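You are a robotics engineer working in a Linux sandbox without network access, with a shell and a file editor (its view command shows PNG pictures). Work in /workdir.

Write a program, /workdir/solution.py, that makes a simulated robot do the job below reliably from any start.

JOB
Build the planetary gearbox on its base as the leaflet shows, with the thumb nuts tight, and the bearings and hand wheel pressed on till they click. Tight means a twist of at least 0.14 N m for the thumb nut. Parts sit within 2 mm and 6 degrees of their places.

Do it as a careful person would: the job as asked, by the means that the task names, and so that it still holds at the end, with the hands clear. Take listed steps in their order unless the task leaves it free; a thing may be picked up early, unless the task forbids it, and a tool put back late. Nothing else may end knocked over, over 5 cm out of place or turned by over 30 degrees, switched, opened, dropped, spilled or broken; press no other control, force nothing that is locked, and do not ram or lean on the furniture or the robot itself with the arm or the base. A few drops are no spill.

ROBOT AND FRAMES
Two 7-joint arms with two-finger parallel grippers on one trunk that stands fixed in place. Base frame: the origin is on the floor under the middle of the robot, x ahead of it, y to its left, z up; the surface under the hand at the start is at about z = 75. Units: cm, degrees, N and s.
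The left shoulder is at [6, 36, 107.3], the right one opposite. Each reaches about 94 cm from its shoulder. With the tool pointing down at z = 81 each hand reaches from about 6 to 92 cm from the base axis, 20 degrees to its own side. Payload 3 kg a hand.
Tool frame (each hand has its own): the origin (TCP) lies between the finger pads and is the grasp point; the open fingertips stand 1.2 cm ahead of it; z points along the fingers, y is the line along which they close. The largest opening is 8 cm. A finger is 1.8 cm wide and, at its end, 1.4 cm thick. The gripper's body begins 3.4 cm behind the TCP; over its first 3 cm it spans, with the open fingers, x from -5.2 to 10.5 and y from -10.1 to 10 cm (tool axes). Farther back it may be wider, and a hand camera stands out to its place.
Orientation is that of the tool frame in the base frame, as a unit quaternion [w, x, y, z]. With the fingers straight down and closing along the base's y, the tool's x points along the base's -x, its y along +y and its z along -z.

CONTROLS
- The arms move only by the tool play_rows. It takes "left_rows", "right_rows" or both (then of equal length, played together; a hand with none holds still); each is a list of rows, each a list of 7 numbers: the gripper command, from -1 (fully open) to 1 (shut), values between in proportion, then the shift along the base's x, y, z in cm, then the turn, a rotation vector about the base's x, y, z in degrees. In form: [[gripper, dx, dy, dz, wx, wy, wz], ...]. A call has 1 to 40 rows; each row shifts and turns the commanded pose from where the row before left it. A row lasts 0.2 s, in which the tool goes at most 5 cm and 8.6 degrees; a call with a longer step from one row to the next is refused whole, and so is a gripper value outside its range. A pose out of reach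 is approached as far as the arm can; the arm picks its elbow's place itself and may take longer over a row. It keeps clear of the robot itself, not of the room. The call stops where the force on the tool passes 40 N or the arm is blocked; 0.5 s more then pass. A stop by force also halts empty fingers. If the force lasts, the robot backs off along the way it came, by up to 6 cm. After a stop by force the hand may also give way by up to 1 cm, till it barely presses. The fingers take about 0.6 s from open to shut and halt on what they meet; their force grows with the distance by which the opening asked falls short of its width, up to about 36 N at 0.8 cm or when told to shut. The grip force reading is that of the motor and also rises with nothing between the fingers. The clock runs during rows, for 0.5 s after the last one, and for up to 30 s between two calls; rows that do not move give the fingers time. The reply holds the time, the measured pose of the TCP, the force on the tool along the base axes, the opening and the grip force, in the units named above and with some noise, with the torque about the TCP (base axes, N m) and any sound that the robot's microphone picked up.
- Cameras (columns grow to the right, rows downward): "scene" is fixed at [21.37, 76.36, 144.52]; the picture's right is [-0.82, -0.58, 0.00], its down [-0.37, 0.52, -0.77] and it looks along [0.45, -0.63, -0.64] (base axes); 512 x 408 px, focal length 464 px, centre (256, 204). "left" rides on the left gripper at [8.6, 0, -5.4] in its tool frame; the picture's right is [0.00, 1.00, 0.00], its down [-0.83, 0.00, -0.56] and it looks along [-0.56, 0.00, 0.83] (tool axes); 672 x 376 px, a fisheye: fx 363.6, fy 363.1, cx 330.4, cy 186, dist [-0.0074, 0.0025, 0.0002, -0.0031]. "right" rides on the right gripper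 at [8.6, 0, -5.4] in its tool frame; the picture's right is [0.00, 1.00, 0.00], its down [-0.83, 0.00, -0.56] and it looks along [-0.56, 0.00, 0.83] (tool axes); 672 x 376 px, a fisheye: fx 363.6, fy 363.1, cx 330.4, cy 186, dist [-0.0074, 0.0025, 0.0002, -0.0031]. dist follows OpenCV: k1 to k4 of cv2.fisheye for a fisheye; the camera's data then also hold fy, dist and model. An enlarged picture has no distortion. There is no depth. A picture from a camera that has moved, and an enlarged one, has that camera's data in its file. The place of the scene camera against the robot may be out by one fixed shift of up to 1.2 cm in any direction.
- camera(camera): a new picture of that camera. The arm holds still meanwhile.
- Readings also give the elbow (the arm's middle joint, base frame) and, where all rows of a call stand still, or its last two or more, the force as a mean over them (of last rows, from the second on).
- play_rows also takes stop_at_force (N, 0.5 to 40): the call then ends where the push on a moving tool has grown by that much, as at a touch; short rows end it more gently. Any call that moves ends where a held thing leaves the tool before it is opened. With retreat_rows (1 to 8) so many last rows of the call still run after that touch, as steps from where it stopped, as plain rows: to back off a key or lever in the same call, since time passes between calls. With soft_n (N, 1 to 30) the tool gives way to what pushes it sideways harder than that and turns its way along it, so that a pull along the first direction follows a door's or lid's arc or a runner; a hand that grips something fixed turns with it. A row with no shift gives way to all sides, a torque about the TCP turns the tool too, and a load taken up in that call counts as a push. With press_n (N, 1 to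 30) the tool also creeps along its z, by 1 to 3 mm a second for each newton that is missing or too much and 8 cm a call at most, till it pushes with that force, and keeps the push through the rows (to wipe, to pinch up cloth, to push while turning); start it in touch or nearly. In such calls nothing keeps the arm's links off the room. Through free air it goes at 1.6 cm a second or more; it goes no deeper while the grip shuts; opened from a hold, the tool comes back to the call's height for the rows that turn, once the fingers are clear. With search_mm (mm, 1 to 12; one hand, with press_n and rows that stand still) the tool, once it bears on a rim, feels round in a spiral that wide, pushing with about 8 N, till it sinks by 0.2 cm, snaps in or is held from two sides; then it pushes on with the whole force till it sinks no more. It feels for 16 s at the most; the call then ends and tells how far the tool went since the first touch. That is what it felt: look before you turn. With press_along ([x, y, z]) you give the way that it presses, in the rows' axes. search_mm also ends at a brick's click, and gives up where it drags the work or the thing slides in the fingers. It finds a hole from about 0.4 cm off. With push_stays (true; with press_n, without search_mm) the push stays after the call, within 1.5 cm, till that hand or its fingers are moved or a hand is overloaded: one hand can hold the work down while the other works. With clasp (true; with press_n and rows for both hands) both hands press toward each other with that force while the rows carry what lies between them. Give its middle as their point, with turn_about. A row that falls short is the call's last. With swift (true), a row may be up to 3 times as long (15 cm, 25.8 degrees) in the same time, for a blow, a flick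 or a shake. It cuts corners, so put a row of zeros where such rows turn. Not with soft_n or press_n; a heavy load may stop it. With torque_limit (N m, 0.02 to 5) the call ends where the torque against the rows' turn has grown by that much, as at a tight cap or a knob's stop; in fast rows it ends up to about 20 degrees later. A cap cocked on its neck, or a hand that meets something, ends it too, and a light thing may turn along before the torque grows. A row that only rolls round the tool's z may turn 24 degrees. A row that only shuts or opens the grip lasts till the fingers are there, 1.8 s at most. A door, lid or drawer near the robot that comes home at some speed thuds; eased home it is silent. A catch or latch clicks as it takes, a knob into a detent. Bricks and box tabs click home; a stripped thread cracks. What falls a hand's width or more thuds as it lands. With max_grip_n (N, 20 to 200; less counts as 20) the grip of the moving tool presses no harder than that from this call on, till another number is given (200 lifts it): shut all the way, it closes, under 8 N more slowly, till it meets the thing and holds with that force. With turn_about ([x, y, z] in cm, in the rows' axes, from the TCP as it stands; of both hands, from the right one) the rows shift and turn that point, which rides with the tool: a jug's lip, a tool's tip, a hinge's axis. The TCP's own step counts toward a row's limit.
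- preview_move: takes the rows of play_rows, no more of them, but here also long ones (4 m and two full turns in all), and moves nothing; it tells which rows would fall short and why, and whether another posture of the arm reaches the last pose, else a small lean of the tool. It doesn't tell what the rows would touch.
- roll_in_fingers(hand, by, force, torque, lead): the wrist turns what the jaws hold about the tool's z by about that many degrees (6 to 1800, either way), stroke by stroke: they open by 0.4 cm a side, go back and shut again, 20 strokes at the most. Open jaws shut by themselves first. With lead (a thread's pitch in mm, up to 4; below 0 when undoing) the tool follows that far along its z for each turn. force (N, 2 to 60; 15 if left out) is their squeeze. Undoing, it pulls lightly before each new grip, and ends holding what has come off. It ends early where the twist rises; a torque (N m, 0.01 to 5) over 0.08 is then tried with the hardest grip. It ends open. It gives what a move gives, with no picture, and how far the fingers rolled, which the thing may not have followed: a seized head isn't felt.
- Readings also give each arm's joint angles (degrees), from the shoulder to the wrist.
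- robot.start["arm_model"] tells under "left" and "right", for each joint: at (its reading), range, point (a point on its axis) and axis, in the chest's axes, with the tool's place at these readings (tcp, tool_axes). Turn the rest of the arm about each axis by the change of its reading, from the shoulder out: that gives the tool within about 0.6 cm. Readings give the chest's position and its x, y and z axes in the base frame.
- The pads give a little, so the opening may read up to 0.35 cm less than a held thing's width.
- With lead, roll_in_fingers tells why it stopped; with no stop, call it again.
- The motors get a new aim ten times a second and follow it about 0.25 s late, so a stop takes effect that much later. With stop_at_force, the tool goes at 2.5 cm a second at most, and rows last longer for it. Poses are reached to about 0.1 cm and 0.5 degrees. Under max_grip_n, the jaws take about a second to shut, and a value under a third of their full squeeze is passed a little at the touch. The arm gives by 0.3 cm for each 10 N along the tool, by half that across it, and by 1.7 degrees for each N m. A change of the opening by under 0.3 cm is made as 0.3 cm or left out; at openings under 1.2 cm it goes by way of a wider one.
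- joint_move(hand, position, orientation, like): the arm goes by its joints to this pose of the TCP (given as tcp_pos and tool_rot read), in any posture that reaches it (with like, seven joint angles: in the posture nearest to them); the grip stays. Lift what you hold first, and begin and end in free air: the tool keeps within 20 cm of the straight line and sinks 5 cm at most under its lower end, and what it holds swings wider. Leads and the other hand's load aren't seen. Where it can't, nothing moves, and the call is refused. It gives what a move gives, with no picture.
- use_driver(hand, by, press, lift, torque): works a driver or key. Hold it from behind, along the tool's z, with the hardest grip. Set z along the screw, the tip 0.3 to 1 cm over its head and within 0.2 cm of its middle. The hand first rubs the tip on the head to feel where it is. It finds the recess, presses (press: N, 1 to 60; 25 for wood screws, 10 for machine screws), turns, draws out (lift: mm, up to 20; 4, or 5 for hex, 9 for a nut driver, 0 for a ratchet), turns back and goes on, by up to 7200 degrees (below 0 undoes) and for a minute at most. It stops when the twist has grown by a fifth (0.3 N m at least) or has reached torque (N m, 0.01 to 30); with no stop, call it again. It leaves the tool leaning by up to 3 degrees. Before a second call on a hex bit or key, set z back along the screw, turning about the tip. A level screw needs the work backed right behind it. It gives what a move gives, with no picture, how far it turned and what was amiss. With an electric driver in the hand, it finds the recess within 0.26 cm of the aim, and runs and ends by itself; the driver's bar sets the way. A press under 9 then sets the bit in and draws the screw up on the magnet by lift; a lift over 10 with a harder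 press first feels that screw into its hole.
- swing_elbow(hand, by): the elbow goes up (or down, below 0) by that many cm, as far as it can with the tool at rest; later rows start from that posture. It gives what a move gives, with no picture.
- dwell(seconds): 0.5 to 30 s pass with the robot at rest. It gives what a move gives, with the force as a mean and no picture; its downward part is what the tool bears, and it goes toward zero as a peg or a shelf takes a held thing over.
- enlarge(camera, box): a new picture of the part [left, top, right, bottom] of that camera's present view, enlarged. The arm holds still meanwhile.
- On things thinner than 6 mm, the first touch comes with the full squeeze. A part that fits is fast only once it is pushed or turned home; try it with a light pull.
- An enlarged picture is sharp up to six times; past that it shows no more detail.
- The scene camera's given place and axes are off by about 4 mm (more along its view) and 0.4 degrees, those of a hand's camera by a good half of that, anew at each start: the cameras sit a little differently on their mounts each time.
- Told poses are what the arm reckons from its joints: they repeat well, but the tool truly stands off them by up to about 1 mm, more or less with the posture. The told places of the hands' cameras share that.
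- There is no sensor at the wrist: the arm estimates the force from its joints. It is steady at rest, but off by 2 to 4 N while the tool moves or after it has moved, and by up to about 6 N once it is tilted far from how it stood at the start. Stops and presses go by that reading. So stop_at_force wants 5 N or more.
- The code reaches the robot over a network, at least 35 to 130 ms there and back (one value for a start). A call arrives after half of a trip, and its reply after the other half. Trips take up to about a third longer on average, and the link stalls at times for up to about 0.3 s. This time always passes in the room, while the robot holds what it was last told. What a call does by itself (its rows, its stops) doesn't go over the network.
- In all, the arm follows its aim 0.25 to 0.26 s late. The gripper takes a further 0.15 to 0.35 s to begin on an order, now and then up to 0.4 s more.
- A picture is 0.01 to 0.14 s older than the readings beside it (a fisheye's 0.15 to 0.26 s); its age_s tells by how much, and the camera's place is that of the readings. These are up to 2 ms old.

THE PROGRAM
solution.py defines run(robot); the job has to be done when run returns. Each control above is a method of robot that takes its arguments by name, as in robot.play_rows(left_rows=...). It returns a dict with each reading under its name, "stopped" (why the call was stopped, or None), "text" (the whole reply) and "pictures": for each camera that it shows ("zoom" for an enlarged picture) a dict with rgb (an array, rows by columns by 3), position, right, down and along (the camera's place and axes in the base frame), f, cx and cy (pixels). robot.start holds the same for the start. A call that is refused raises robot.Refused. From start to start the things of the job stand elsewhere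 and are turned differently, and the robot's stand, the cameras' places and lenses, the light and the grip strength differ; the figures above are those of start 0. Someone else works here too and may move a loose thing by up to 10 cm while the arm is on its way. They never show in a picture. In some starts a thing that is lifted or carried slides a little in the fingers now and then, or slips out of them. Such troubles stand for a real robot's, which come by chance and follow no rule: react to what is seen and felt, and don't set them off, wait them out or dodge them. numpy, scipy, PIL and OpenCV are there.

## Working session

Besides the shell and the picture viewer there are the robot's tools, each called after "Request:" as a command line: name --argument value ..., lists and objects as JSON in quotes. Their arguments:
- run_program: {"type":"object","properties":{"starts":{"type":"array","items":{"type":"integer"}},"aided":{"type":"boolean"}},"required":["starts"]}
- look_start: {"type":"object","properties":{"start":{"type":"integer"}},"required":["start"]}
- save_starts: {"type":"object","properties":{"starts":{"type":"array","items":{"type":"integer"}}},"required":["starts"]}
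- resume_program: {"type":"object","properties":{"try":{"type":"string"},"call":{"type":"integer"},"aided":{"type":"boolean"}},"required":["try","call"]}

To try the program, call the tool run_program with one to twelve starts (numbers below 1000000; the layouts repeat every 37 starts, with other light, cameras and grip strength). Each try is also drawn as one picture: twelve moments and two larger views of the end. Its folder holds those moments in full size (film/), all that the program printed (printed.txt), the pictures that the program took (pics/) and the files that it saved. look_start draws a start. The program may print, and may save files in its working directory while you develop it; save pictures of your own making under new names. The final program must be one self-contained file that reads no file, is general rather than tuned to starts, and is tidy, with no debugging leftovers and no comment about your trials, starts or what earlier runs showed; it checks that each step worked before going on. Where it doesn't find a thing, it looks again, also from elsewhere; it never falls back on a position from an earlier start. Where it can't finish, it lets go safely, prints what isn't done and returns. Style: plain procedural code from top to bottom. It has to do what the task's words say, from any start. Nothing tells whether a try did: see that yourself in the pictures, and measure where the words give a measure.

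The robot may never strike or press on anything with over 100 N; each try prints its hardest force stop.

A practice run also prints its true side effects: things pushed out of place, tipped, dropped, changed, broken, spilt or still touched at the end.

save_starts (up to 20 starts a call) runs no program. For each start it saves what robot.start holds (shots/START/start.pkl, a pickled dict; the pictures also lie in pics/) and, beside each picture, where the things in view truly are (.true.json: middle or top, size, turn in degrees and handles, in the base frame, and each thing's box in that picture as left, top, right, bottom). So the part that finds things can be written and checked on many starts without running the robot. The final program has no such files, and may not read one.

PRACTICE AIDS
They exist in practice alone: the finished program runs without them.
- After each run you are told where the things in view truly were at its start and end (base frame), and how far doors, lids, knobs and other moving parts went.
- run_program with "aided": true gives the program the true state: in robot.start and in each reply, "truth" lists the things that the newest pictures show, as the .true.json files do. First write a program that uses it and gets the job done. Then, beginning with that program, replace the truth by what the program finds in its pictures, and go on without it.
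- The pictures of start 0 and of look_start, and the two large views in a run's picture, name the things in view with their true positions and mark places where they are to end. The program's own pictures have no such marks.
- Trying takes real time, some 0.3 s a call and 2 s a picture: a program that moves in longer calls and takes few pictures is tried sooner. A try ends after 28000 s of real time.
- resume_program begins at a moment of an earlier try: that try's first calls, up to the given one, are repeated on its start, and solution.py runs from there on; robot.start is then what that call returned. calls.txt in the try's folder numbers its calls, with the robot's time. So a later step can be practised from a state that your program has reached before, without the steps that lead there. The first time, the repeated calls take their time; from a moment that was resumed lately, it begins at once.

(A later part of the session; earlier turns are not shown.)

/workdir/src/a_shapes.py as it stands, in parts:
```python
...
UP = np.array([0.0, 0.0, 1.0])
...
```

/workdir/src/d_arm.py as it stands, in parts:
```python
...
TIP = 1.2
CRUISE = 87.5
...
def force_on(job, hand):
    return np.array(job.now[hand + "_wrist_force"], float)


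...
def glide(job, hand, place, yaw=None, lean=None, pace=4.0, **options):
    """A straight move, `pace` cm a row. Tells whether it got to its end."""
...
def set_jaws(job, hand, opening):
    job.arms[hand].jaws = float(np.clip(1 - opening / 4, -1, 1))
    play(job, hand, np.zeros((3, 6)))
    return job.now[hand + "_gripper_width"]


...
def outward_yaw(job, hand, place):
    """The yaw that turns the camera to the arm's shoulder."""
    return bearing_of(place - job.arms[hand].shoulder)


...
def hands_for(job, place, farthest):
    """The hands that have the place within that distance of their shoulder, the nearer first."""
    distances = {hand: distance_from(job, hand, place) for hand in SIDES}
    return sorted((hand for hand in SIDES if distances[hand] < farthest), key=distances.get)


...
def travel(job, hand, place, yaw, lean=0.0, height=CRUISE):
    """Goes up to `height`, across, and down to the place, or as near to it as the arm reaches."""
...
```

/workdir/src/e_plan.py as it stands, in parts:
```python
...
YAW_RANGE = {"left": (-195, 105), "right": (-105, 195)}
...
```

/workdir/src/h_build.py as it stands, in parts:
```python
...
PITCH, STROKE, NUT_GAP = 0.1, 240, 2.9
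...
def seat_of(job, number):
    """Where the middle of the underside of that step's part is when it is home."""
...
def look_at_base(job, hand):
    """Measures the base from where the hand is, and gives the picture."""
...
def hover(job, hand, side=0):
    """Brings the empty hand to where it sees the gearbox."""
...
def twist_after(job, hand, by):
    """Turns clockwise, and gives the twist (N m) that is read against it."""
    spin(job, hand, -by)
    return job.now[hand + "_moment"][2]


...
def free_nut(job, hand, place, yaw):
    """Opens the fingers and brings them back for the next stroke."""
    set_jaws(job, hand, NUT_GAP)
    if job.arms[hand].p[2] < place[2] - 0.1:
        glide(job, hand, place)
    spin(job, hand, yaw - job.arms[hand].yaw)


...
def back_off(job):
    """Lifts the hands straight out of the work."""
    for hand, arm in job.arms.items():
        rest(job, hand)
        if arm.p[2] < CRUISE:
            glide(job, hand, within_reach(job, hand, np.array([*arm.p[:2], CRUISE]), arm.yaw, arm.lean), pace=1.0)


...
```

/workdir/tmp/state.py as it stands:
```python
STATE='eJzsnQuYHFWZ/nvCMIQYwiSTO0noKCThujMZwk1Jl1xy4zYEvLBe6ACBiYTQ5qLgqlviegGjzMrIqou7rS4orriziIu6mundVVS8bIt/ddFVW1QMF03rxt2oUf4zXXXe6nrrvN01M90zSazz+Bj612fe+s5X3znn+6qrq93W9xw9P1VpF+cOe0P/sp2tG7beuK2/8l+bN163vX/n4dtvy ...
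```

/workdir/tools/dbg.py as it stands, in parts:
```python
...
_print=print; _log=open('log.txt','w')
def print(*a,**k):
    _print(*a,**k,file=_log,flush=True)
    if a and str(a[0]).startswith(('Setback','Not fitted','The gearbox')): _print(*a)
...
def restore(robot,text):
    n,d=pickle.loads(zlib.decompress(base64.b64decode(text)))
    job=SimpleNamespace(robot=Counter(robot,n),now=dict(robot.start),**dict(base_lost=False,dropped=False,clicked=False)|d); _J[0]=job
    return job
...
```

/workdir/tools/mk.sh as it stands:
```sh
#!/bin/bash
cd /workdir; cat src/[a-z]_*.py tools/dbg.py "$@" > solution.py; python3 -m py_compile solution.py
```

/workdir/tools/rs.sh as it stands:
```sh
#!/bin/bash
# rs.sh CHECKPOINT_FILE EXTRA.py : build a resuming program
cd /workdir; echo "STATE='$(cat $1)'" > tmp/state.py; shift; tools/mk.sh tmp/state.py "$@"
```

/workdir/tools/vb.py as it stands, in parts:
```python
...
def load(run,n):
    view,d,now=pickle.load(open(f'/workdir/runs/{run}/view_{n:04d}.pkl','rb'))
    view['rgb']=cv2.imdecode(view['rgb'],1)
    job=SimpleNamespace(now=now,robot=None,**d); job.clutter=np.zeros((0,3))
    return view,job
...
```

```bash
cd /workdir && for r in 018 019 020; do echo "## $r"; cat runs/${r}_start6/log.txt runs/${r}_start6/printed.txt 2>/dev/null | grep -v "^$" | cut -c1-420 | tail -48 | awk 'NR<=34'; done; python3 - <<'EOF'
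import json,glob
for f in sorted(glob.glob('/workdir/shots/0/**/*.true.json',recursive=True)):
    d=json.load(open(f)); print(f, len(d), [t.get('name') for t in (d if isinstance(d,list) else d.get('things',[]))])
EOF
```

```text
## 018
left_wrist_force: [-0.3, -1.2, -1.3]
left_mean force: [-0.31, -1.25, -1.23]
left_moment: [0.22, -0.02, 0.02]
left_gripper_width: 0.0
left_grip_force: 32.6
left_joint angles: [11.4, 54.9, 16.6, 69.5, -17.7, 56.7, -80.4]
left_elbow: [35.32, 27.7, 119.0]
right_tcp_pos: [57.94, -44.93, 104.02]
right_tool_rot: [0.002, 0.003, 1.0, 0.0]
right_wrist_force: [-0.5, -1.2, 1.3]
right_mean force: [-0.73, -1.13, 1.32]
right_moment: [0.14, -0.01, -0.03]
right_gripper_width: 3.45
right_grip_force: 0.1
right_joint angles: [6.4, -1.8, -16.0, 125.4, -0.5, 56.1, -9.0]
right_elbow: [13.2, -37.5, 139.11]
chest position: [-0.01, -0.0, 107.29]
chest axes: [[1.0, 0.0, 0.0], [0.0, 1.0, 0.0], [0.0, 0.0, 1.0]]
fingers rolled: 283.0
strokes: 6
stopped: the grip shut on nothing
    [863] >> the jaws are shut, and hold nothing | fingers rolled: 0.0 / strokes: 0 / stopped: the jaws are shut, and hold nothing
    [863] roll: p [76.52  7.19 84.69] err [ 0.1   0.03 -0.49] F [-0.3, -1.3, -1.2] M [0.22, -0.01, 0.01] w 0.0 t 1523.3
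        nut h 7.956 yaw -111.20293654841439 G 32.8 [11.4, 54.9, 16.6, 69.5, -17.7, 56.7, -80.4]
time_s: 1523.3
left_tcp_pos: [76.52, 7.19, 84.69]
left_tool_rot: [0.003, 0.825, 0.565, 0.015]
left_wrist_force: [-0.3, -1.3, -1.2]
left_mean force: [-0.3, -1.26, -1.2]
left_moment: [0.22, -0.01, 0.01]
left_gripper_width: 0.0
left_grip_force: 32.8
left_joint angles: [11.4, 54.9, 16.6, 69.5, -17.7, 56.7, -80.4]
left_elbow: [35.32, 27.7, 119.0]
## 019
start 859 [76.42, 7.22, 84.91] yaw -230.4 F [-2.7, -2.8, 0.7] M [0.59, -0.45, 0.13] w 3.34 G 0.1
base [75.22  3.86 74.95] yaw 70.5 tilt [-0. -0.] s 0.76 thumb nut [76.43  7.25 82.91] yaw 0.0 tilt [ 0. -0.] s 0.74 dbg_0860
back 861 [76.39, 7.28, 84.71] yaw 33.8 F [0.4, -1.4, -1.3] M [0.06, 0.15, 0.15] w 3.34 G 0.0
shut 862 [76.41, 7.3, 84.73] yaw 33.7 F [1.4, -2.0, -1.2] M [0.11, 0.12, 0.08] w 2.02 G 42.0
press 863 [76.4, 7.29, 84.73] yaw 33.8 F [-4.2, 1.9, 14.7] M [0.29, 0.28, 0.11] w 2.02 G 42.1
turn 864 [76.4, 7.29, 84.72] yaw 26.0 F [-8.7, 4.3, 15.7] M [0.33, -0.27, 0.15] w 2.02 G 42.2
turn 865 [76.41, 7.29, 84.71] yaw 17.8 F [-9.4, 2.6, 15.4] M [0.42, -0.19, 0.09] w 2.02 G 42.2
turn 866 [76.41, 7.29, 84.71] yaw 10.2 F [-7.7, 3.3, 16.3] M [0.31, -0.28, 0.02] w 2.02 G 42.2
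turn 867 [76.41, 7.28, 84.7] yaw 2.1 F [-8.4, 3.7, 15.6] M [0.27, -0.49, 0.06] w 2.02 G 42.3
turn 868 [76.41, 7.28, 84.7] yaw -6.0 F [-6.4, 1.6, 15.4] M [0.55, -0.1, -0.04] w 2.02 G 42.1
turn 869 [76.41, 7.28, 84.69] yaw -14.2 F [-5.2, 2.0, 13.2] M [0.33, 0.05, -0.03] w 2.02 G 42.6
turn 870 [76.41, 7.28, 84.68] yaw -22.1 F [-8.1, 4.3, 15.9] M [0.27, -0.13, -0.06] w 2.02 G 42.1
turn 871 [76.41, 7.28, 84.68] yaw -29.9 F [-10.0, 2.4, 15.5] M [0.31, -0.28, -0.09] w 2.02 G 42.4
turn 872 [76.41, 7.27, 84.67] yaw -38.0 F [-8.1, 3.7, 15.2] M [0.28, -0.02, 0.14] w 2.02 G 42.0
turn 873 [76.41, 7.27, 84.66] yaw -46.2 F [-7.7, 1.8, 15.5] M [0.43, -0.27, 0.1] w 2.02 G 42.2
turn 874 [76.4, 7.27, 84.66] yaw -53.9 F [-10.5, 2.0, 15.1] M [0.12, -0.36, 0.05] w 2.02 G 42.1
turn 875 [76.39, 7.26, 84.66] yaw -62.3 F [-9.4, 2.5, 16.0] M [0.3, -0.09, 0.07] w 2.02 G 41.8
turn 876 [76.39, 7.26, 84.65] yaw -70.2 F [-8.3, 2.4, 14.6] M [0.25, -0.12, 0.2] w 2.02 G 41.9
turn 877 [76.39, 7.26, 84.64] yaw -78.1 F [-8.2, 2.3, 14.0] M [0.03, 0.0, 0.05] w 2.04 G 41.9
turn 878 [76.39, 7.26, 84.64] yaw -86.0 F [-11.0, 2.8, 16.4] M [0.31, -0.08, 0.09] w 2.02 G 41.9
turn 879 [76.39, 7.26, 84.63] yaw -94.0 F [-6.3, 2.5, 15.3] M [0.11, 0.17, 0.03] w 2.04 G 41.7
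turn 880 [76.39, 7.26, 84.63] yaw -102.0 F [-6.2, 0.3, 15.1] M [0.27, -0.06, 0.05] w 2.04 G 42.1
turn 881 [76.39, 7.26, 84.62] yaw -109.9 F [-7.9, 0.8, 15.3] M [0.44, 0.07, 0.05] w 2.04 G 42.2
turn 882 [76.38, 7.26, 84.62] yaw -118.2 F [-8.3, 0.1, 15.3] M [0.39, -0.17, 0.17] w 2.04 G 42.0
turn 883 [76.38, 7.26, 84.61] yaw -126.0 F [-7.8, 0.4, 14.0] M [0.47, -0.12, -0.03] w 2.04 G 42.1
turn 884 [76.38, 7.27, 84.61] yaw -133.9 F [-9.9, 1.0, 15.3] M [0.4, -0.24, 0.1] w 2.02 G 42.2
turn 885 [76.37, 7.26, 84.61] yaw -141.8 F [-10.4, 2.6, 15.2] M [0.24, -0.06, 0.21] w 2.02 G 41.7
turn 886 [76.38, 7.27, 84.6] yaw -150.0 F [-8.5, 1.6, 13.4] M [0.31, -0.15, 0.16] w 2.04 G 42.0
turn 887 [76.37, 7.27, 84.59] yaw -157.7 F [-7.9, 1.8, 15.6] M [0.38, -0.04, 0.29] w 2.02 G 42.0
turn 888 [76.38, 7.27, 84.58] yaw -165.6 F [-6.6, 2.9, 14.6] M [0.1, -0.11, 0.33] w 2.04 G 42.2
turn 889 [76.43, 7.27, 84.51] yaw -173.6 F [-7.5, 2.6, 15.7] M [0.32, -0.1, 0.23] w 2.07 G 41.2
open 890 [76.42, 7.27, 84.51] yaw -173.6 F [-1.8, -1.8, 0.6] M [0.36, -0.16, -0.06] w 3.17 G 0.0
base [75.29  3.91 74.99] yaw 71.4 tilt [ 0. -0.] s 0.70 thumb nut [76.43  7.33 82.87] yaw 0.0 tilt [0. 0.] s 0.71 dbg_0891
## 020
    [859] >> the twist at the wrist rose to the torque asked for | fingers rolled: 210.0 / strokes: 4 / stopped: the twist at the wrist rose to the torque asked for
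roll 859 [76.47, 7.15, 84.93] yaw -83.8 F [-1.1, -1.0, -0.5] M 0.12 w 3.25 G 0.1 1454.3
base [75.27  3.91 75.03] yaw 70.3 tilt [-0. -0.] s 0.75 thumb nut [76.48  7.29 82.86] yaw 0.0 tilt [-0. -0.] s 0.77 dbg_0860
back 861 [76.48, 7.13, 84.92] yaw -0.1 F [0.0, -3.1, -1.2] M 0.07 w 3.25 G 0.2 1459.1
shut 862 [76.45, 7.18, 84.98] yaw -0.2 F [-3.0, -0.2, -0.9] M 0.04 w 2.01 G 41.6 1460.8
press 863 [76.45, 7.19, 84.98] yaw -0.2 F [-3.3, -0.9, 1.6] M -0.04 w 2.01 G 41.6 1461.8
turn 864 [76.5, 7.18, 84.96] yaw -6.0 F [-3.5, -2.7, 3.4] M 0.24 w 2.02 G 42.2 1462.8
turn 865 [76.51, 7.18, 84.96] yaw -11.7 F [1.7, -2.1, 3.3] M 0.36 w 2.02 G 42.1 1463.9
turn 866 [76.49, 7.17, 84.95] yaw -17.4 F [-2.5, -1.5, 5.9] M 0.4 w 2.01 G 42.1 1464.9
turn 867 [76.55, 7.17, 84.94] yaw -23.7 F [2.2, -2.1, 2.8] M 0.24 w 1.99 G 41.7 1465.9
turn 868 [76.46, 7.19, 84.93] yaw -29.5 F [-3.4, 0.2, 4.8] M 0.27 w 2.02 G 42.0 1466.9
turn 869 [76.51, 7.15, 84.92] yaw -35.7 F [-0.2, -2.4, 3.4] M 0.32 w 2.01 G 41.9 1468.0
turn 870 [76.53, 7.13, 84.92] yaw -41.5 F [-2.0, -1.6, 4.1] M 0.35 w 2.01 G 41.9 1469.0
turn 871 [76.47, 7.18, 84.89] yaw -47.6 F [-2.1, -1.9, 2.9] M 0.29 w 2.04 G 41.8 1470.0
turn 872 [76.51, 7.13, 84.91] yaw -53.9 F [-2.2, -1.3, 5.9] M 0.26 w 2.02 G 42.0 1471.0
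turn 873 [76.51, 7.09, 84.9] yaw -59.5 F [-1.8, -0.7, 5.6] M 0.37 w 2.02 G 42.2 1472.0
turn 874 [76.52, 7.02, 84.91] yaw -65.8 F [0.1, -2.8, 4.2] M 0.4 w 2.02 G 42.1 1473.0
turn 875 [76.51, 7.04, 84.91] yaw -72.0 F [-0.2, -1.9, 5.5] M 0.17 w 1.98 G 41.8 1474.0
open 876 [76.51, 7.04, 84.9] yaw -72.1 F [-0.8, -1.9, -0.7] M 0.12 w 3.18 G 0.1 1475.9
base [75.28  3.89 75.04] yaw 70.3 tilt [ 0. -0.] s 0.77 thumb nut [76.5   7.26 82.86] yaw 0.0 tilt [-0. -0.] s 0.79 dbg_0877
/workdir/shots/0/pics/000_left.true.json 2 ['gearbox base', 'output carrier', 'upper carrier', 'planet gear', 'planet gear', 'planet gear', 'ring gear', 'planet gear', 'planet gear', 'planet gear', 'ring gear', 'sun gear', 'input gear', 'spacer ring', 'gearbox cover', 'large bearing']
/workdir/shots/0/pics/000_right.true.json 2 ['gearbox base', 'output carrier', 'upper carrier', 'planet gear', 'planet gear', 'planet gear', 'ring gear', 'planet gear', 'planet gear', 'planet gear', 'ring gear', 'sun gear', 'input gear', 'spacer ring', 'gearbox cover', 'large bearing']
/workdir/shots/0/pics/000_scene.true.json 2 ['gearbox base', 'output carrier', 'upper carrier', 'planet gear', 'planet gear', 'planet gear', 'ring gear', 'planet gear', 'planet gear', 'planet gear', 'ring gear', 'sun gear', 'input gear', 'spacer ring', 'gearbox cover', 'large bearing']
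```

```bash
cd /workdir && cat > tools/n5.py <<'EOF'
def run(robot):
    job=restore(robot,STATE)
    hand=hands_for(job,job.base['p'],200)[0]; arm=job.arms[hand]
    res={}; idles=[]
    for rep in range(6):
        for name,h,press in (('press',0.8,0.5),('none',0.8,0),('deep',0.3,0),('deeppress',0.35,0.4)):
            try:
                glide(job,hand,[*arm.p[:2],CRUISE],pace=1.0); b=dict(job.base); hover(job,hand); look_at_base(job,hand)
                seat=seat_of(job,len(job.stack)-1)
                yaw=outward_yaw(job,hand,seat)+YAW_RANGE[hand][1]-10
                set_jaws(job,hand,NUT_GAP)
                place=seat+(h+TIP)*UP
                travel(job,hand,place+2*UP,yaw,0,arm.p[2])
                glide(job,hand,place,pace=0.3)
                idles+=[twist_after(job,hand,6) for _ in range(4)]
                set_jaws(job,hand,0)
                if press: glide(job,hand,arm.p-press*UP)
                loaded=[twist_after(job,hand,by) for by in [10]+[6]*9]
                fz=force_on(job,hand)[2]
                free_nut(job,hand,place,arm.yaw)
                res.setdefault(name,[]).append(loaded)
                print(name,np.mean(loaded),fz)
            except Setback as e:
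                _print(name,e); job.base_lost=job.stale=False; back_off(job)
    _print('idle %.3f +- %.3f'%(np.mean(idles),np.std(idles)/len(idles)**.5))
    for k,v in res.items(): _print(k,np.round(np.mean(v,1)-np.mean(idles),3),'%.3f +- %.3f'%(np.mean(v)-np.mean(idles),np.std(v)/np.size(v)**.5),np.round(np.mean(v,0)-np.mean(idles),2))
    back_off(job)
EOF
tools/rs.sh runs/031_start112/cp_0880.txt tools/n5.py
```

```text
(no output)
```

Request:
resume_program --try "031_start112" --call 880

```text
start 112: the program ran to its end; ended at 2072 s after 671 calls; force stops 0; side effects: none; picture: runs/033_start112/film.png
truly, at the start (base frame, cm): gearbox base middle [73.6, 3.7, 79.4], turned -94.0 degrees; output carrier middle [75.5, 21.1, 76.9], turned -87.0 degrees; upper carrier middle [75.8, -11.0, 76.4], turned -90.0 degrees; planet gear middle [65.4, 26.6, 76.0], turned -87.0 degrees; planet gear middle [65.6, 22.1, 76.0], turned -70.0 degrees; planet gear middle [65.9, 17.6, 76.0], turned -53.0 degrees; ring gear middle [74.8, 31.6, 76.0], turned -87.0 degrees; planet gear middle [66.0, -8.0, 76.0], turned -90.0 degrees; planet gear middle [69.4, -13.1, 76.0], turned 166.0 degrees; planet gear middle [66.0, -17.0, 76.0], turned -56.0 degrees; ring gear middle [75.7, -21.5, 76.0], turned -90.0 degrees; sun gear middle [65.2, 31.1, 76.5], turned -87.0 degrees; input gear middle [83.3, -26.1, 77.1], turned -136.0 degrees; spacer ring middle [74.3, 42.1, 76.0], turned -87.0 degrees; gearbox cover middle [75.7, -32.0, 75.9], turned -90.0 degrees; large bearing middle [65.0, 35.6, 75.8], turned -87.0 degrees
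truly, at the end (base frame, cm): gearbox base middle [69.0, 2.1, 79.4], turned -139.0 degrees; output carrier middle [69.0, 2.1, 78.0], turned -133.0 degrees; ring gear middle [69.4, 1.6, 79.0], turned -139.0 degrees; ring gear middle [69.4, 1.6, 81.3], turned -139.0 degrees; input gear middle [68.9, 2.1, 82.7], turned -155.0 degrees; spacer ring middle [69.4, 1.6, 80.1], turned -139.0 degrees; gearbox cover middle [69.4, 1.6, 82.4], turned -139.0 degrees; large bearing middle [68.9, 2.1, 82.8], turned -81.0 degrees; hand wheel middle [66.4, -41.7, 75.9], turned 96.0 degrees; thumb nut middle [64.5, 44.6, 76.1], turned -87.0 degrees; thumb nut middle [70.1, 5.5, 83.6], turned 164.0 degrees; thumb nut middle [69.3, -34.3, 76.1], turned 2.0 degrees; gear tray middle [70.9, 31.4, 75.6], turned -87.0 degrees; cover tray middle [71.7, -22.6, 75.4], turned -90.0 degrees; red lead middle [73.3, -47.0, 75.2]; leaflet middle [102.6, 3.5, 91.9], turned -90.0 degrees
deep the left hand met something as it turned
idle 0.111 +- 0.007
press [0.195 0.176 0.182 0.164 0.198 0.148] 0.177 +- 0.008 [0.17 0.19 0.17 0.17 0.16 0.16 0.14 0.22 0.2  0.18]
none [0.16  0.122 0.187 0.158 0.186 0.115] 0.154 +- 0.010 [0.1  0.18 0.14 0.15 0.22 0.14 0.15 0.15 0.12 0.19]
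deeppress [0.179 0.226 0.144 0.19  0.19  0.157] 0.181 +- 0.009 [0.15 0.18 0.19 0.19 0.25 0.22 0.12 0.15 0.18 0.19]
deep [0.181 0.166 0.22  0.192 0.171] 0.186 +- 0.011 [0.15 0.21 0.18 0.26 0.2  0.15 0.17 0.22 0.17 0.15]
```

```bash
cd /workdir && wc -l src/*.py && cat src/h_build.py
```

```text
  212 src/a_shapes.py
  223 src/b_vision.py
  158 src/c_detect.py
  224 src/d_arm.py
  127 src/e_plan.py
  141 src/f_survey.py
  201 src/g_handle.py
  416 src/h_build.py
 1702 total


# ---- Building ------------------------------------------------------------------------------------------------

TURNING = ("output carrier", "upper carrier", "planet", "sun gear", "input gear")
FASTENED = ("bearing", "thumb nut", "hand wheel")
# The studs' thread, the turn of one stroke on a nut, and the opening between strokes.
PITCH, STROKE, NUT_GAP = 0.1, 240, 2.9


def last_of(job, *kinds):
    return [part for part in job.stack if part["kind"] in kinds][-1]


def seat_of(job, number):
    """Where the middle of the underside of that step's part is when it is home."""
    kind, _, _, height, _ = STEPS[number]
    place = job.base["p"]
    if kind == "thumb nut":
        place = place + toward(yaw_of(job.base) + 120 * number, STUD_RING)
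    if kind == "planet":
        carrier = last_of(job, "output carrier", "upper carrier")
        place = carrier["p"] + toward(yaw_of(carrier) + 120 * number, PIN_RING)
    return np.array([*place[:2], job.base["p"][2] + height])


def goal_of(job):
    """The pose in which to let go of the next part, from how the base and the gears on it stand."""
    kind, _, height, home, _ = STEPS[len(job.stack)]
    first_stud, place = yaw_of(job.base), seat_of(job, len(job.stack)) + (height - home) * UP
    if kind == "output carrier":
        return thing(kind, place, first_stud + 5)
    if kind == "upper carrier":
        # Of the four ways onto the sun's square, those with the pins near the studs leave room to grip the planets.
        square = yaw_of(last_of(job, "sun gear"))
        turns = [angle for angle in (0, 90, 180, 270) if abs(wrap(square + angle - first_stud, 120)) < 32]
        return thing(kind, place, square) | dict(turns=turns)
    if kind == "planet":
        # A planet rolls in the ring: it turns back by twice the carrier's angle.
        carrier = last_of(job, "output carrier", "upper carrier")
        return thing(kind, place, first_stud - 2 * (yaw_of(carrier) - first_stud))
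    if kind in ("sun gear", "input gear"):
        planets = [part for part in job.stack if part["kind"] == "planet"][-3:]
        phases = [2 * bearing_of(planet["p"] - place) - yaw_of(planet) for planet in planets]
        phase = np.degrees(np.angle(np.exp(9j * np.radians(phases)).sum())) / 9
        return thing(kind, place, phase) | dict(turns=range(0, 360, 40))
    return thing(kind, place, first_stud) | dict(centred=kind == "thumb nut")


def look_at_base(job, hand):
    """Measures the base from where the hand is, and gives the picture."""
    top = job.stack[-1]["p"][2] + 1 if job.stack else job.base["p"][2] + 2
    view = look(job, hand, np.array([*job.base["p"][:2], top]), 5.2)
    base = fit(view, job.base, job.stack + view["carried"], rise=0.1, reach=0.3)
    if base["score"] < 0.6:
        base = max(base, find_base(job, view, 2, range(-27, 28, 3)), key=score_of)
    if base["score"] < 0.45:
        job.stale = job.base_lost = True
        raise Setback("the base is not where it was")
    shift_base(job, base)
    return view


def follow_carrier(job, view):
    """Planets hide their carrier's pins, so they have to tell whether it has turned."""
    carrier, axis = last_of(job, "output carrier", "upper carrier"), job.base["p"]
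    planets = [part for part in job.stack if part["kind"] == "planet" and part["p"][2] > carrier["p"][2]]
    for planet in planets:
        shifts = [(turn(angle) - np.eye(3)) @ (planet["p"] - axis) for angle in (0, 7, -7, 14, -14, 21, -21)]
        seen = best_fit(view, planet, neighbours(job, planet) + view["carried"], shifts, slide=0.1, rise=0.02)
        angle = wrap(bearing_of(seen["p"] - axis) - yaw_of(carrier), 120)
        if convincing(seen):
            planet.update(seen)
            carrier["R"] = turn(angle * (abs(angle) > 4)) @ carrier["R"]


def look_at_stack(job, hand):
    """Measures the base, and the parts on top that are free to turn."""
    view = look_at_base(job, hand)
    if any(part["kind"] == "planet" for part in job.stack[-2:]):
        follow_carrier(job, view)
    for part in job.stack[-5:]:
        if part["kind"] in TURNING:
            others = neighbours(job, part) + view["carried"]
            seen = fit(view, part, others, slide=0.1, rise=0.02)
            if "carrier" in part["kind"] and part is job.stack[-1] and seen["score"] < 0.7:
                seen = max(seen, match(view, part, others, 0.1), key=score_of)
            if convincing(seen):
                part.update(seen)
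    return view


def viewing_yaw(job, yaw):
    """The nearest yaw at which no stud stands between the camera and the gears."""
    from_gap = wrap(yaw - yaw_of(job.base), 120)
    return yaw - from_gap + np.clip(from_gap, -25, 25)


def base_spot(job, hand):
    """The nearest place for the base at which the hand reaches all its studs and it is clear of other things."""
    things = np.vstack([job.clutter, *map(surface_of, job.trays + job.loose)])
    spots = [job.base["p"] + toward(angle, length) for angle in range(120, 241, 10) for length in np.arange(0, 12, 0.5)]
    return min(spots, key=lambda spot: np.linalg.norm(spot - job.base["p"]) + 5 * max(distance_from(job, hand, spot) - 75.2, 0)
               + 8 * max(job.front + 7 - spot[0], 0) + max(8.6 - np.linalg.norm((things - spot)[:, :2], axis=1).min(), 0) ** 2)


def hover(job, hand, side=0):
    """Brings the empty hand to where it sees the gearbox."""
    yaw = viewing_yaw(job, outward_yaw(job, hand, job.base["p"]) + side)
    call_on(job, hand)
    travel(job, hand, job.base["p"] + 13.5 * UP + toward(yaw, -1), yaw)
    if job.now[hand + "_gripper_width"] < 4.5:
        set_jaws(job, hand, 5)


def draw_base_in(job):
    """Pulls the base by a stud to where a hand reaches straight down on all of it."""
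    hand = hands_for(job, job.base["p"], 200)[0]
    arm = job.arms[hand]
    goal = base_spot(job, hand)
    if np.linalg.norm(goal - job.base["p"]) < 1:
        return
    hover(job, hand)
    look_at_base(job, hand)
    way = goal - job.base["p"]
    angle = bearing_of(way) + wrap(yaw_of(job.base) - bearing_of(way), 120)
    stud = job.base["p"] + toward(angle, STUD_RING)
    tips = min(max([5.6] + [part["p"][2] + height_of(part) + 0.2 - stud[2] for part in job.stack]), 8.4)
    set_jaws(job, hand, 3)
    travel(job, hand, stud + 12 * UP, wrap(angle - 180))
    if not glide(job, hand, stud + (tips + TIP) * UP, pace=0.5, stop_at_force=9) or set_jaws(job, hand, 0) < 0.2:
        set_jaws(job, hand, 3)
        raise Setback("the fingers did not close on a stud")
    start, job.stale = arm.p, True
    glide(job, hand, start + way, pace=0.5, stop_at_force=20)
    shift_base(job, job.base | dict(p=job.base["p"] + (arm.p - start) * [1, 1, 0]))
    set_jaws(job, hand, 3)
    hover(job, hand)
    look_at_base(job, hand)


def line_up(job, hand):
    """Brings the held part to rest right over what guides it. Gives its goal as last measured."""
    _, entry, height, _, _ = STEPS[len(job.stack)]
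    place, yaw = hold_pose(job, hand, goal_of(job))
    level = safe_height(job, hand)
    travel(job, hand, [*place[:2], level], viewing_yaw(job, yaw), job.arms[hand].grip.lean, level)
    look_at_stack(job, hand)
    measure_held(job, hand)
    if not aim_at(job, hand, goal_of(job)):
        raise Setback("there is no room for the fingers on the gearbox")
    carry_to(job, hand, goal_of(job), miss(job, hand, goal_of(job))[2])
    carry_to(job, hand, goal_of(job), entry - height + 0.6, pace=0.8, stop_at_force=12)
    rest(job, hand)
    look_at_base(job, hand)
    measure_held(job, hand)
    goal = goal_of(job)
    for _ in range(3):
        free = all(carry_to(job, hand, goal, entry - height + gap, pace=pace, stop_at_force=12)
                   for gap, pace in ((0.35, 0.4), (0.2, 0.08)))
        rest(job, hand)
        if not free or np.linalg.norm(miss(job, hand, goal)[:2]) < 0.03:
            break
    return goal


def wiggle(job, hand, radius, twist):
    """A small circle of the tool, with a twist to and fro."""
    phase = np.linspace(0, 4 * np.pi, 25)
    swell = np.minimum(1, np.minimum(phase, phase[::-1]) / 1.5)[:, None]
    path = swell * np.column_stack([radius * np.cos(phase), radius * np.sin(phase), np.zeros((25, 3)),
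                                    twist * np.sin(1.5 * phase)])
    if play(job, hand, np.diff(path, axis=0))["stopped"]:
        rest(job, hand)


def insert(job, hand, goal):
    """Lowers the held part to its goal, and works it in where it sticks."""
    _, entry, height, _, twist = STEPS[len(job.stack)]
    for radius in (0.08, 0.14, 0.2, None):
        carry_to(job, hand, goal, pace=0.08 if miss(job, hand, goal)[2] < 2 else 0.16, stop_at_force=14)
        if miss(job, hand, goal)[2] > 0.15:
            measure_held(job, hand)
        short = miss(job, hand, goal)[2]
        if short < (0.15 if radius else min(0.3, (entry - height) / 2)):
            return
        if radius:
            carry_to(job, hand, goal, max(short - 0.3, 0), pace=0.15)
            wiggle(job, hand, radius, twist)
    raise Setback(f"the {goal['kind']} did not go in")


def measure_seat(job, hand):
    """The newest part as it shows at or over its place; `high` is how far above home it is."""
    part = job.stack[-1]
    view, others = look_at_stack(job, hand), neighbours(job, part)
    seat = seat_of(job, len(job.stack) - 1)
    shifts = [*np.outer((0, 0.3, 0.6, 0.9, 1.2), UP), *0.1 * NEARBY[1:]]
    seen = best_fit(view, thing(part["kind"], seat, yaw_of(part)), others, shifts, slide=0.04, rise=0.3, tilt=1)
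    return seen | dict(high=seen["p"][2] - seat[2])


def unmistakable(seen):
    """A carrier's disc looks the same with its pins elsewhere, so more of a carrier has to agree."""
    return convincing(seen) and (seen["score"] > 0.63 or "carrier" not in seen["kind"])


def settle(job, seen):
    """Notes that the newest part is home."""
    place = [*seen["p"][:2], seat_of(job, len(job.stack) - 1)[2]]
    job.stack[-1].update(thing(seen["kind"], place, yaw_of(seen)), home=True)
    job.clicked = False


def press_home(job, hand, part):
    """Pushes the part straight down with the fingertips till it clicks."""
    arm = job.arms[hand]
    # Shut fingers bear on the first bearing's near side and on the wheel; the input shaft needs a gap between them.
    opening, offset = (0, 0.65) if len(job.stack) == 1 else (1.3 * (part["kind"] == "bearing"), 0)
    outward = outward_yaw(job, hand, part["p"])
    yaw = outward + wrap(yaw_of(job.base) + 180 - outward, 120)
    place = np.array([*job.base["p"][:2], part["p"][2] + height_of(part) + TIP]) - toward(yaw, offset)
    set_jaws(job, hand, opening)
    travel(job, hand, place + 0.5 * UP, yaw, 0, max(arm.p[2], 86))
    start, side = force_on(job, hand), np.zeros(2)
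    for depth in (0.7, 0.4, *[0.2] * 12):
        reply = play(job, hand, [[*side / 2, -depth / 2, 0, 0, 0]] * 2 + [[0] * 6] * 2)
        if reply["stopped"] or job.clicked:
            break
        side = (force_on(job, hand) - start)[:2] * 0.015
    rest(job, hand)
    glide(job, hand, [*arm.p[:2], max(86.0, place[2] + 2)], pace=1.5)
    if not job.clicked:
        raise Setback(f"the {part['kind']} did not click")


def twist_after(job, hand, by):
    """Turns clockwise, and gives the twist (N m) that is read against it."""
    spin(job, hand, -by)
    return job.now[hand + "_moment"][2]


def grip_nut(job, hand, firmly):
    """A firm grip also bears down on the nut, so that the base does not turn along."""
    if set_jaws(job, hand, 0 if firmly else 1.75) < 1.85:
        set_jaws(job, hand, NUT_GAP)
        raise Setback("the fingers did not close on the thumb nut")
    if firmly:
        glide(job, hand, job.arms[hand].p - 0.5 * UP)


def free_nut(job, hand, place, yaw):
    """Opens the fingers and brings them back for the next stroke."""
    set_jaws(job, hand, NUT_GAP)
    if job.arms[hand].p[2] < place[2] - 0.1:
        glide(job, hand, place)
    spin(job, hand, yaw - job.arms[hand].yaw)


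def twist_borne(job, hand, place, yaw):
    """The twist at which the fingers slip on the nut: the mean reading over small turns, less that of open fingers."""
    idle = np.mean([twist_after(job, hand, 6) for _ in range(5)])
    grip_nut(job, hand, True)
    loaded = np.mean([twist_after(job, hand, by) for by in (10, 5, 5, 5, 5)])
    free_nut(job, hand, place, yaw)
    return loaded - idle


def tighten(job, hand, nut):
    """Runs the nut most of the way down, then turns it on bit by bit till it twice bears the twist of a tight one."""
    arm, seat = job.arms[hand], seat_of(job, len(job.stack) - 1)
    place, yaw = seat + (0.8 + TIP) * UP, outward_yaw(job, hand, seat) + YAW_RANGE[hand][1] - 10
    set_jaws(job, hand, NUT_GAP)
    travel(job, hand, place + 2 * UP, yaw, 0, arm.p[2])
    if not glide(job, hand, place, pace=0.3, stop_at_force=9):
        raise Setback("the fingers met something beside the thumb nut")
    idle = [twist_after(job, hand, 3) for _ in range(4)]
    for _ in range(int((min(nut["p"][2] - seat[2], 0.6) - 0.1) / PITCH * 360 / STROKE)):
        grip_nut(job, hand, False)
        idle.append(twist_after(job, hand, STROKE))
        free_nut(job, hand, place, yaw)
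    for _ in range(8):
        grip_nut(job, hand, True)
        risen = any(twist_after(job, hand, STROKE / 6) > np.mean(idle) + 0.14 for _ in range(6))
        free_nut(job, hand, place, yaw)
        if risen and all(twist_borne(job, hand, place, yaw) > 0.15 for _ in range(2)):
            rest(job, hand)
            return glide(job, hand, [*arm.p[:2], CRUISE], pace=1.0)
    raise Setback("the thumb nut did not get tight")


def place_next(job):
    """Fetches the next part and puts it on."""
    hand = fetch(job, goal_of(job))
    arm, goal = job.arms[hand], line_up(job, hand)
    insert(job, hand, goal)
    if goal["kind"] == "thumb nut":
        carry_to(job, hand, goal, -0.15, pace=0.08)
        spin(job, hand, -60)
        rest(job, hand)
    job.stack.append(let_go(job, hand) | dict(home=False))
    if goal["kind"] not in FASTENED:
        travel(job, hand, arm.p, viewing_yaw(job, arm.yaw), arm.lean, arm.p[2])
        seen = measure_seat(job, hand)
        if unmistakable(seen) and seen["high"] < 0.2:
            settle(job, seen)


def inspect(job, hand):
    """The newest part at its best, seen from as many sides as it takes."""
    looks = []
    for side in (0, -90, 90):
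        hover(job, hand, side)
        looks.append(measure_seat(job, hand))
        if unmistakable(looks[-1]):
            break
    return max(looks, key=score_of)


def find_on_top(job, hand, kind):
    """A part that has fallen on the gearbox and lies there anyhow, or None."""
    seat = seat_of(job, len(job.stack))
    view = look(job, hand, job.base["p"] + 6 * UP, 7)
    levels = np.arange(seat[2], job.base["p"][2] + 9, 1.6)
    seen = max((match_askew(view, thing(kind, [*seat[:2], z]), [job.base, *job.stack], 1.8) for z in levels), key=score_of)
    if seen["score"] > 0.68 and all(np.linalg.norm(seen["p"] - part["p"]) > 0.8 for part in job.stack if part["kind"] == kind):
        return seen


def bring_home(job):
    """Makes the newest part fast. One that does not sit at its place counts as loose again."""
    hand, part = hands_for(job, job.base["p"], 200)[0], job.stack[-1]
    seen = inspect(job, hand)
    shows = unmistakable(seen) if "carrier" in part["kind"] else seen["score"] > 0.5
    if not shows or seen["high"] > (0.85 if part["kind"] in FASTENED else 0.2):
        job.stack.pop()
        seen = seen if seen["score"] > 0.65 else find_on_top(job, hand, part["kind"])
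        job.loose += [seen | dict(stray=True)] if seen else []
        job.stale = not seen
        raise Setback(f"the {part['kind']} does not sit at its place")
    part.update(seen)
    if part["kind"] == "thumb nut":
        tighten(job, hand, part)
    elif part["kind"] in FASTENED:
        press_home(job, hand, part)
    if part["kind"] in FASTENED:
        seen = inspect(job, hand)
        if part["kind"] == "thumb nut" and convincing(seen) and seen["high"] > 0.2:
            raise Setback("the thumb nut is not down on the cover")
    settle(job, seen)
    job.base_near = distance_from(job, hand, job.base["p"]) < 76.5


def next_move(job):
    """Does the next thing that the job needs."""
    uncalibrated = [hand for hand in ("right", "left") if not job.arms[hand].calibrated]
    if job.dropped:
        # What has left the fingers may have fallen into its place.
        job.dropped = job.stale = False
        job.stack.append(goal_of(job) | dict(home=False))
    elif job.stale:
        survey(job)
    elif uncalibrated:
        calibrate(job, uncalibrated[0])
        job.stale = len(uncalibrated) == 1
    elif not job.base_near and holder(job):
        put_away(job, holder(job))
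    elif not job.base_near:
        draw_base_in(job)
        job.base_near = True
    elif job.stack and not job.stack[-1]["home"]:
        bring_home(job)
    else:
        place_next(job)


def back_off(job):
    """Lifts the hands straight out of the work."""
    for hand, arm in job.arms.items():
        rest(job, hand)
        if arm.p[2] < CRUISE:
            glide(job, hand, within_reach(job, hand, np.array([*arm.p[:2], CRUISE]), arm.yaw, arm.lean), pace=1.0)


def steps_done(job):
    return sum(part["home"] for part in job.stack)


def attempt(job, action, *arguments):
    """Tells whether the action went through without a setback."""
    try:
        action(job, *arguments)
        return True
    except (Setback, job.robot.Refused) as reason:
        print("Setback:", reason)
        return False


def build(job):
    """Works through the steps; after a setback it goes on from how things then stand."""
    setbacks = [0] * (len(STEPS) + 1)
    while steps_done(job) < len(STEPS) and max(setbacks) < 10:
        if not attempt(job, next_move):
            setbacks[steps_done(job)] += 1
            job.stale |= setbacks[steps_done(job)] % 3 == 0 and not holder(job)
            attempt(job, back_off)
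    if holder(job):
        attempt(job, put_away, holder(job))
    for hand in SIDES:
        attempt(job, park, hand)
    missing = [step[0] for step in STEPS[steps_done(job):]]
    print("Not fitted: " + ", ".join(missing) if missing else "The gearbox is built.")


def run(robot):
    build(new_job(robot))
```

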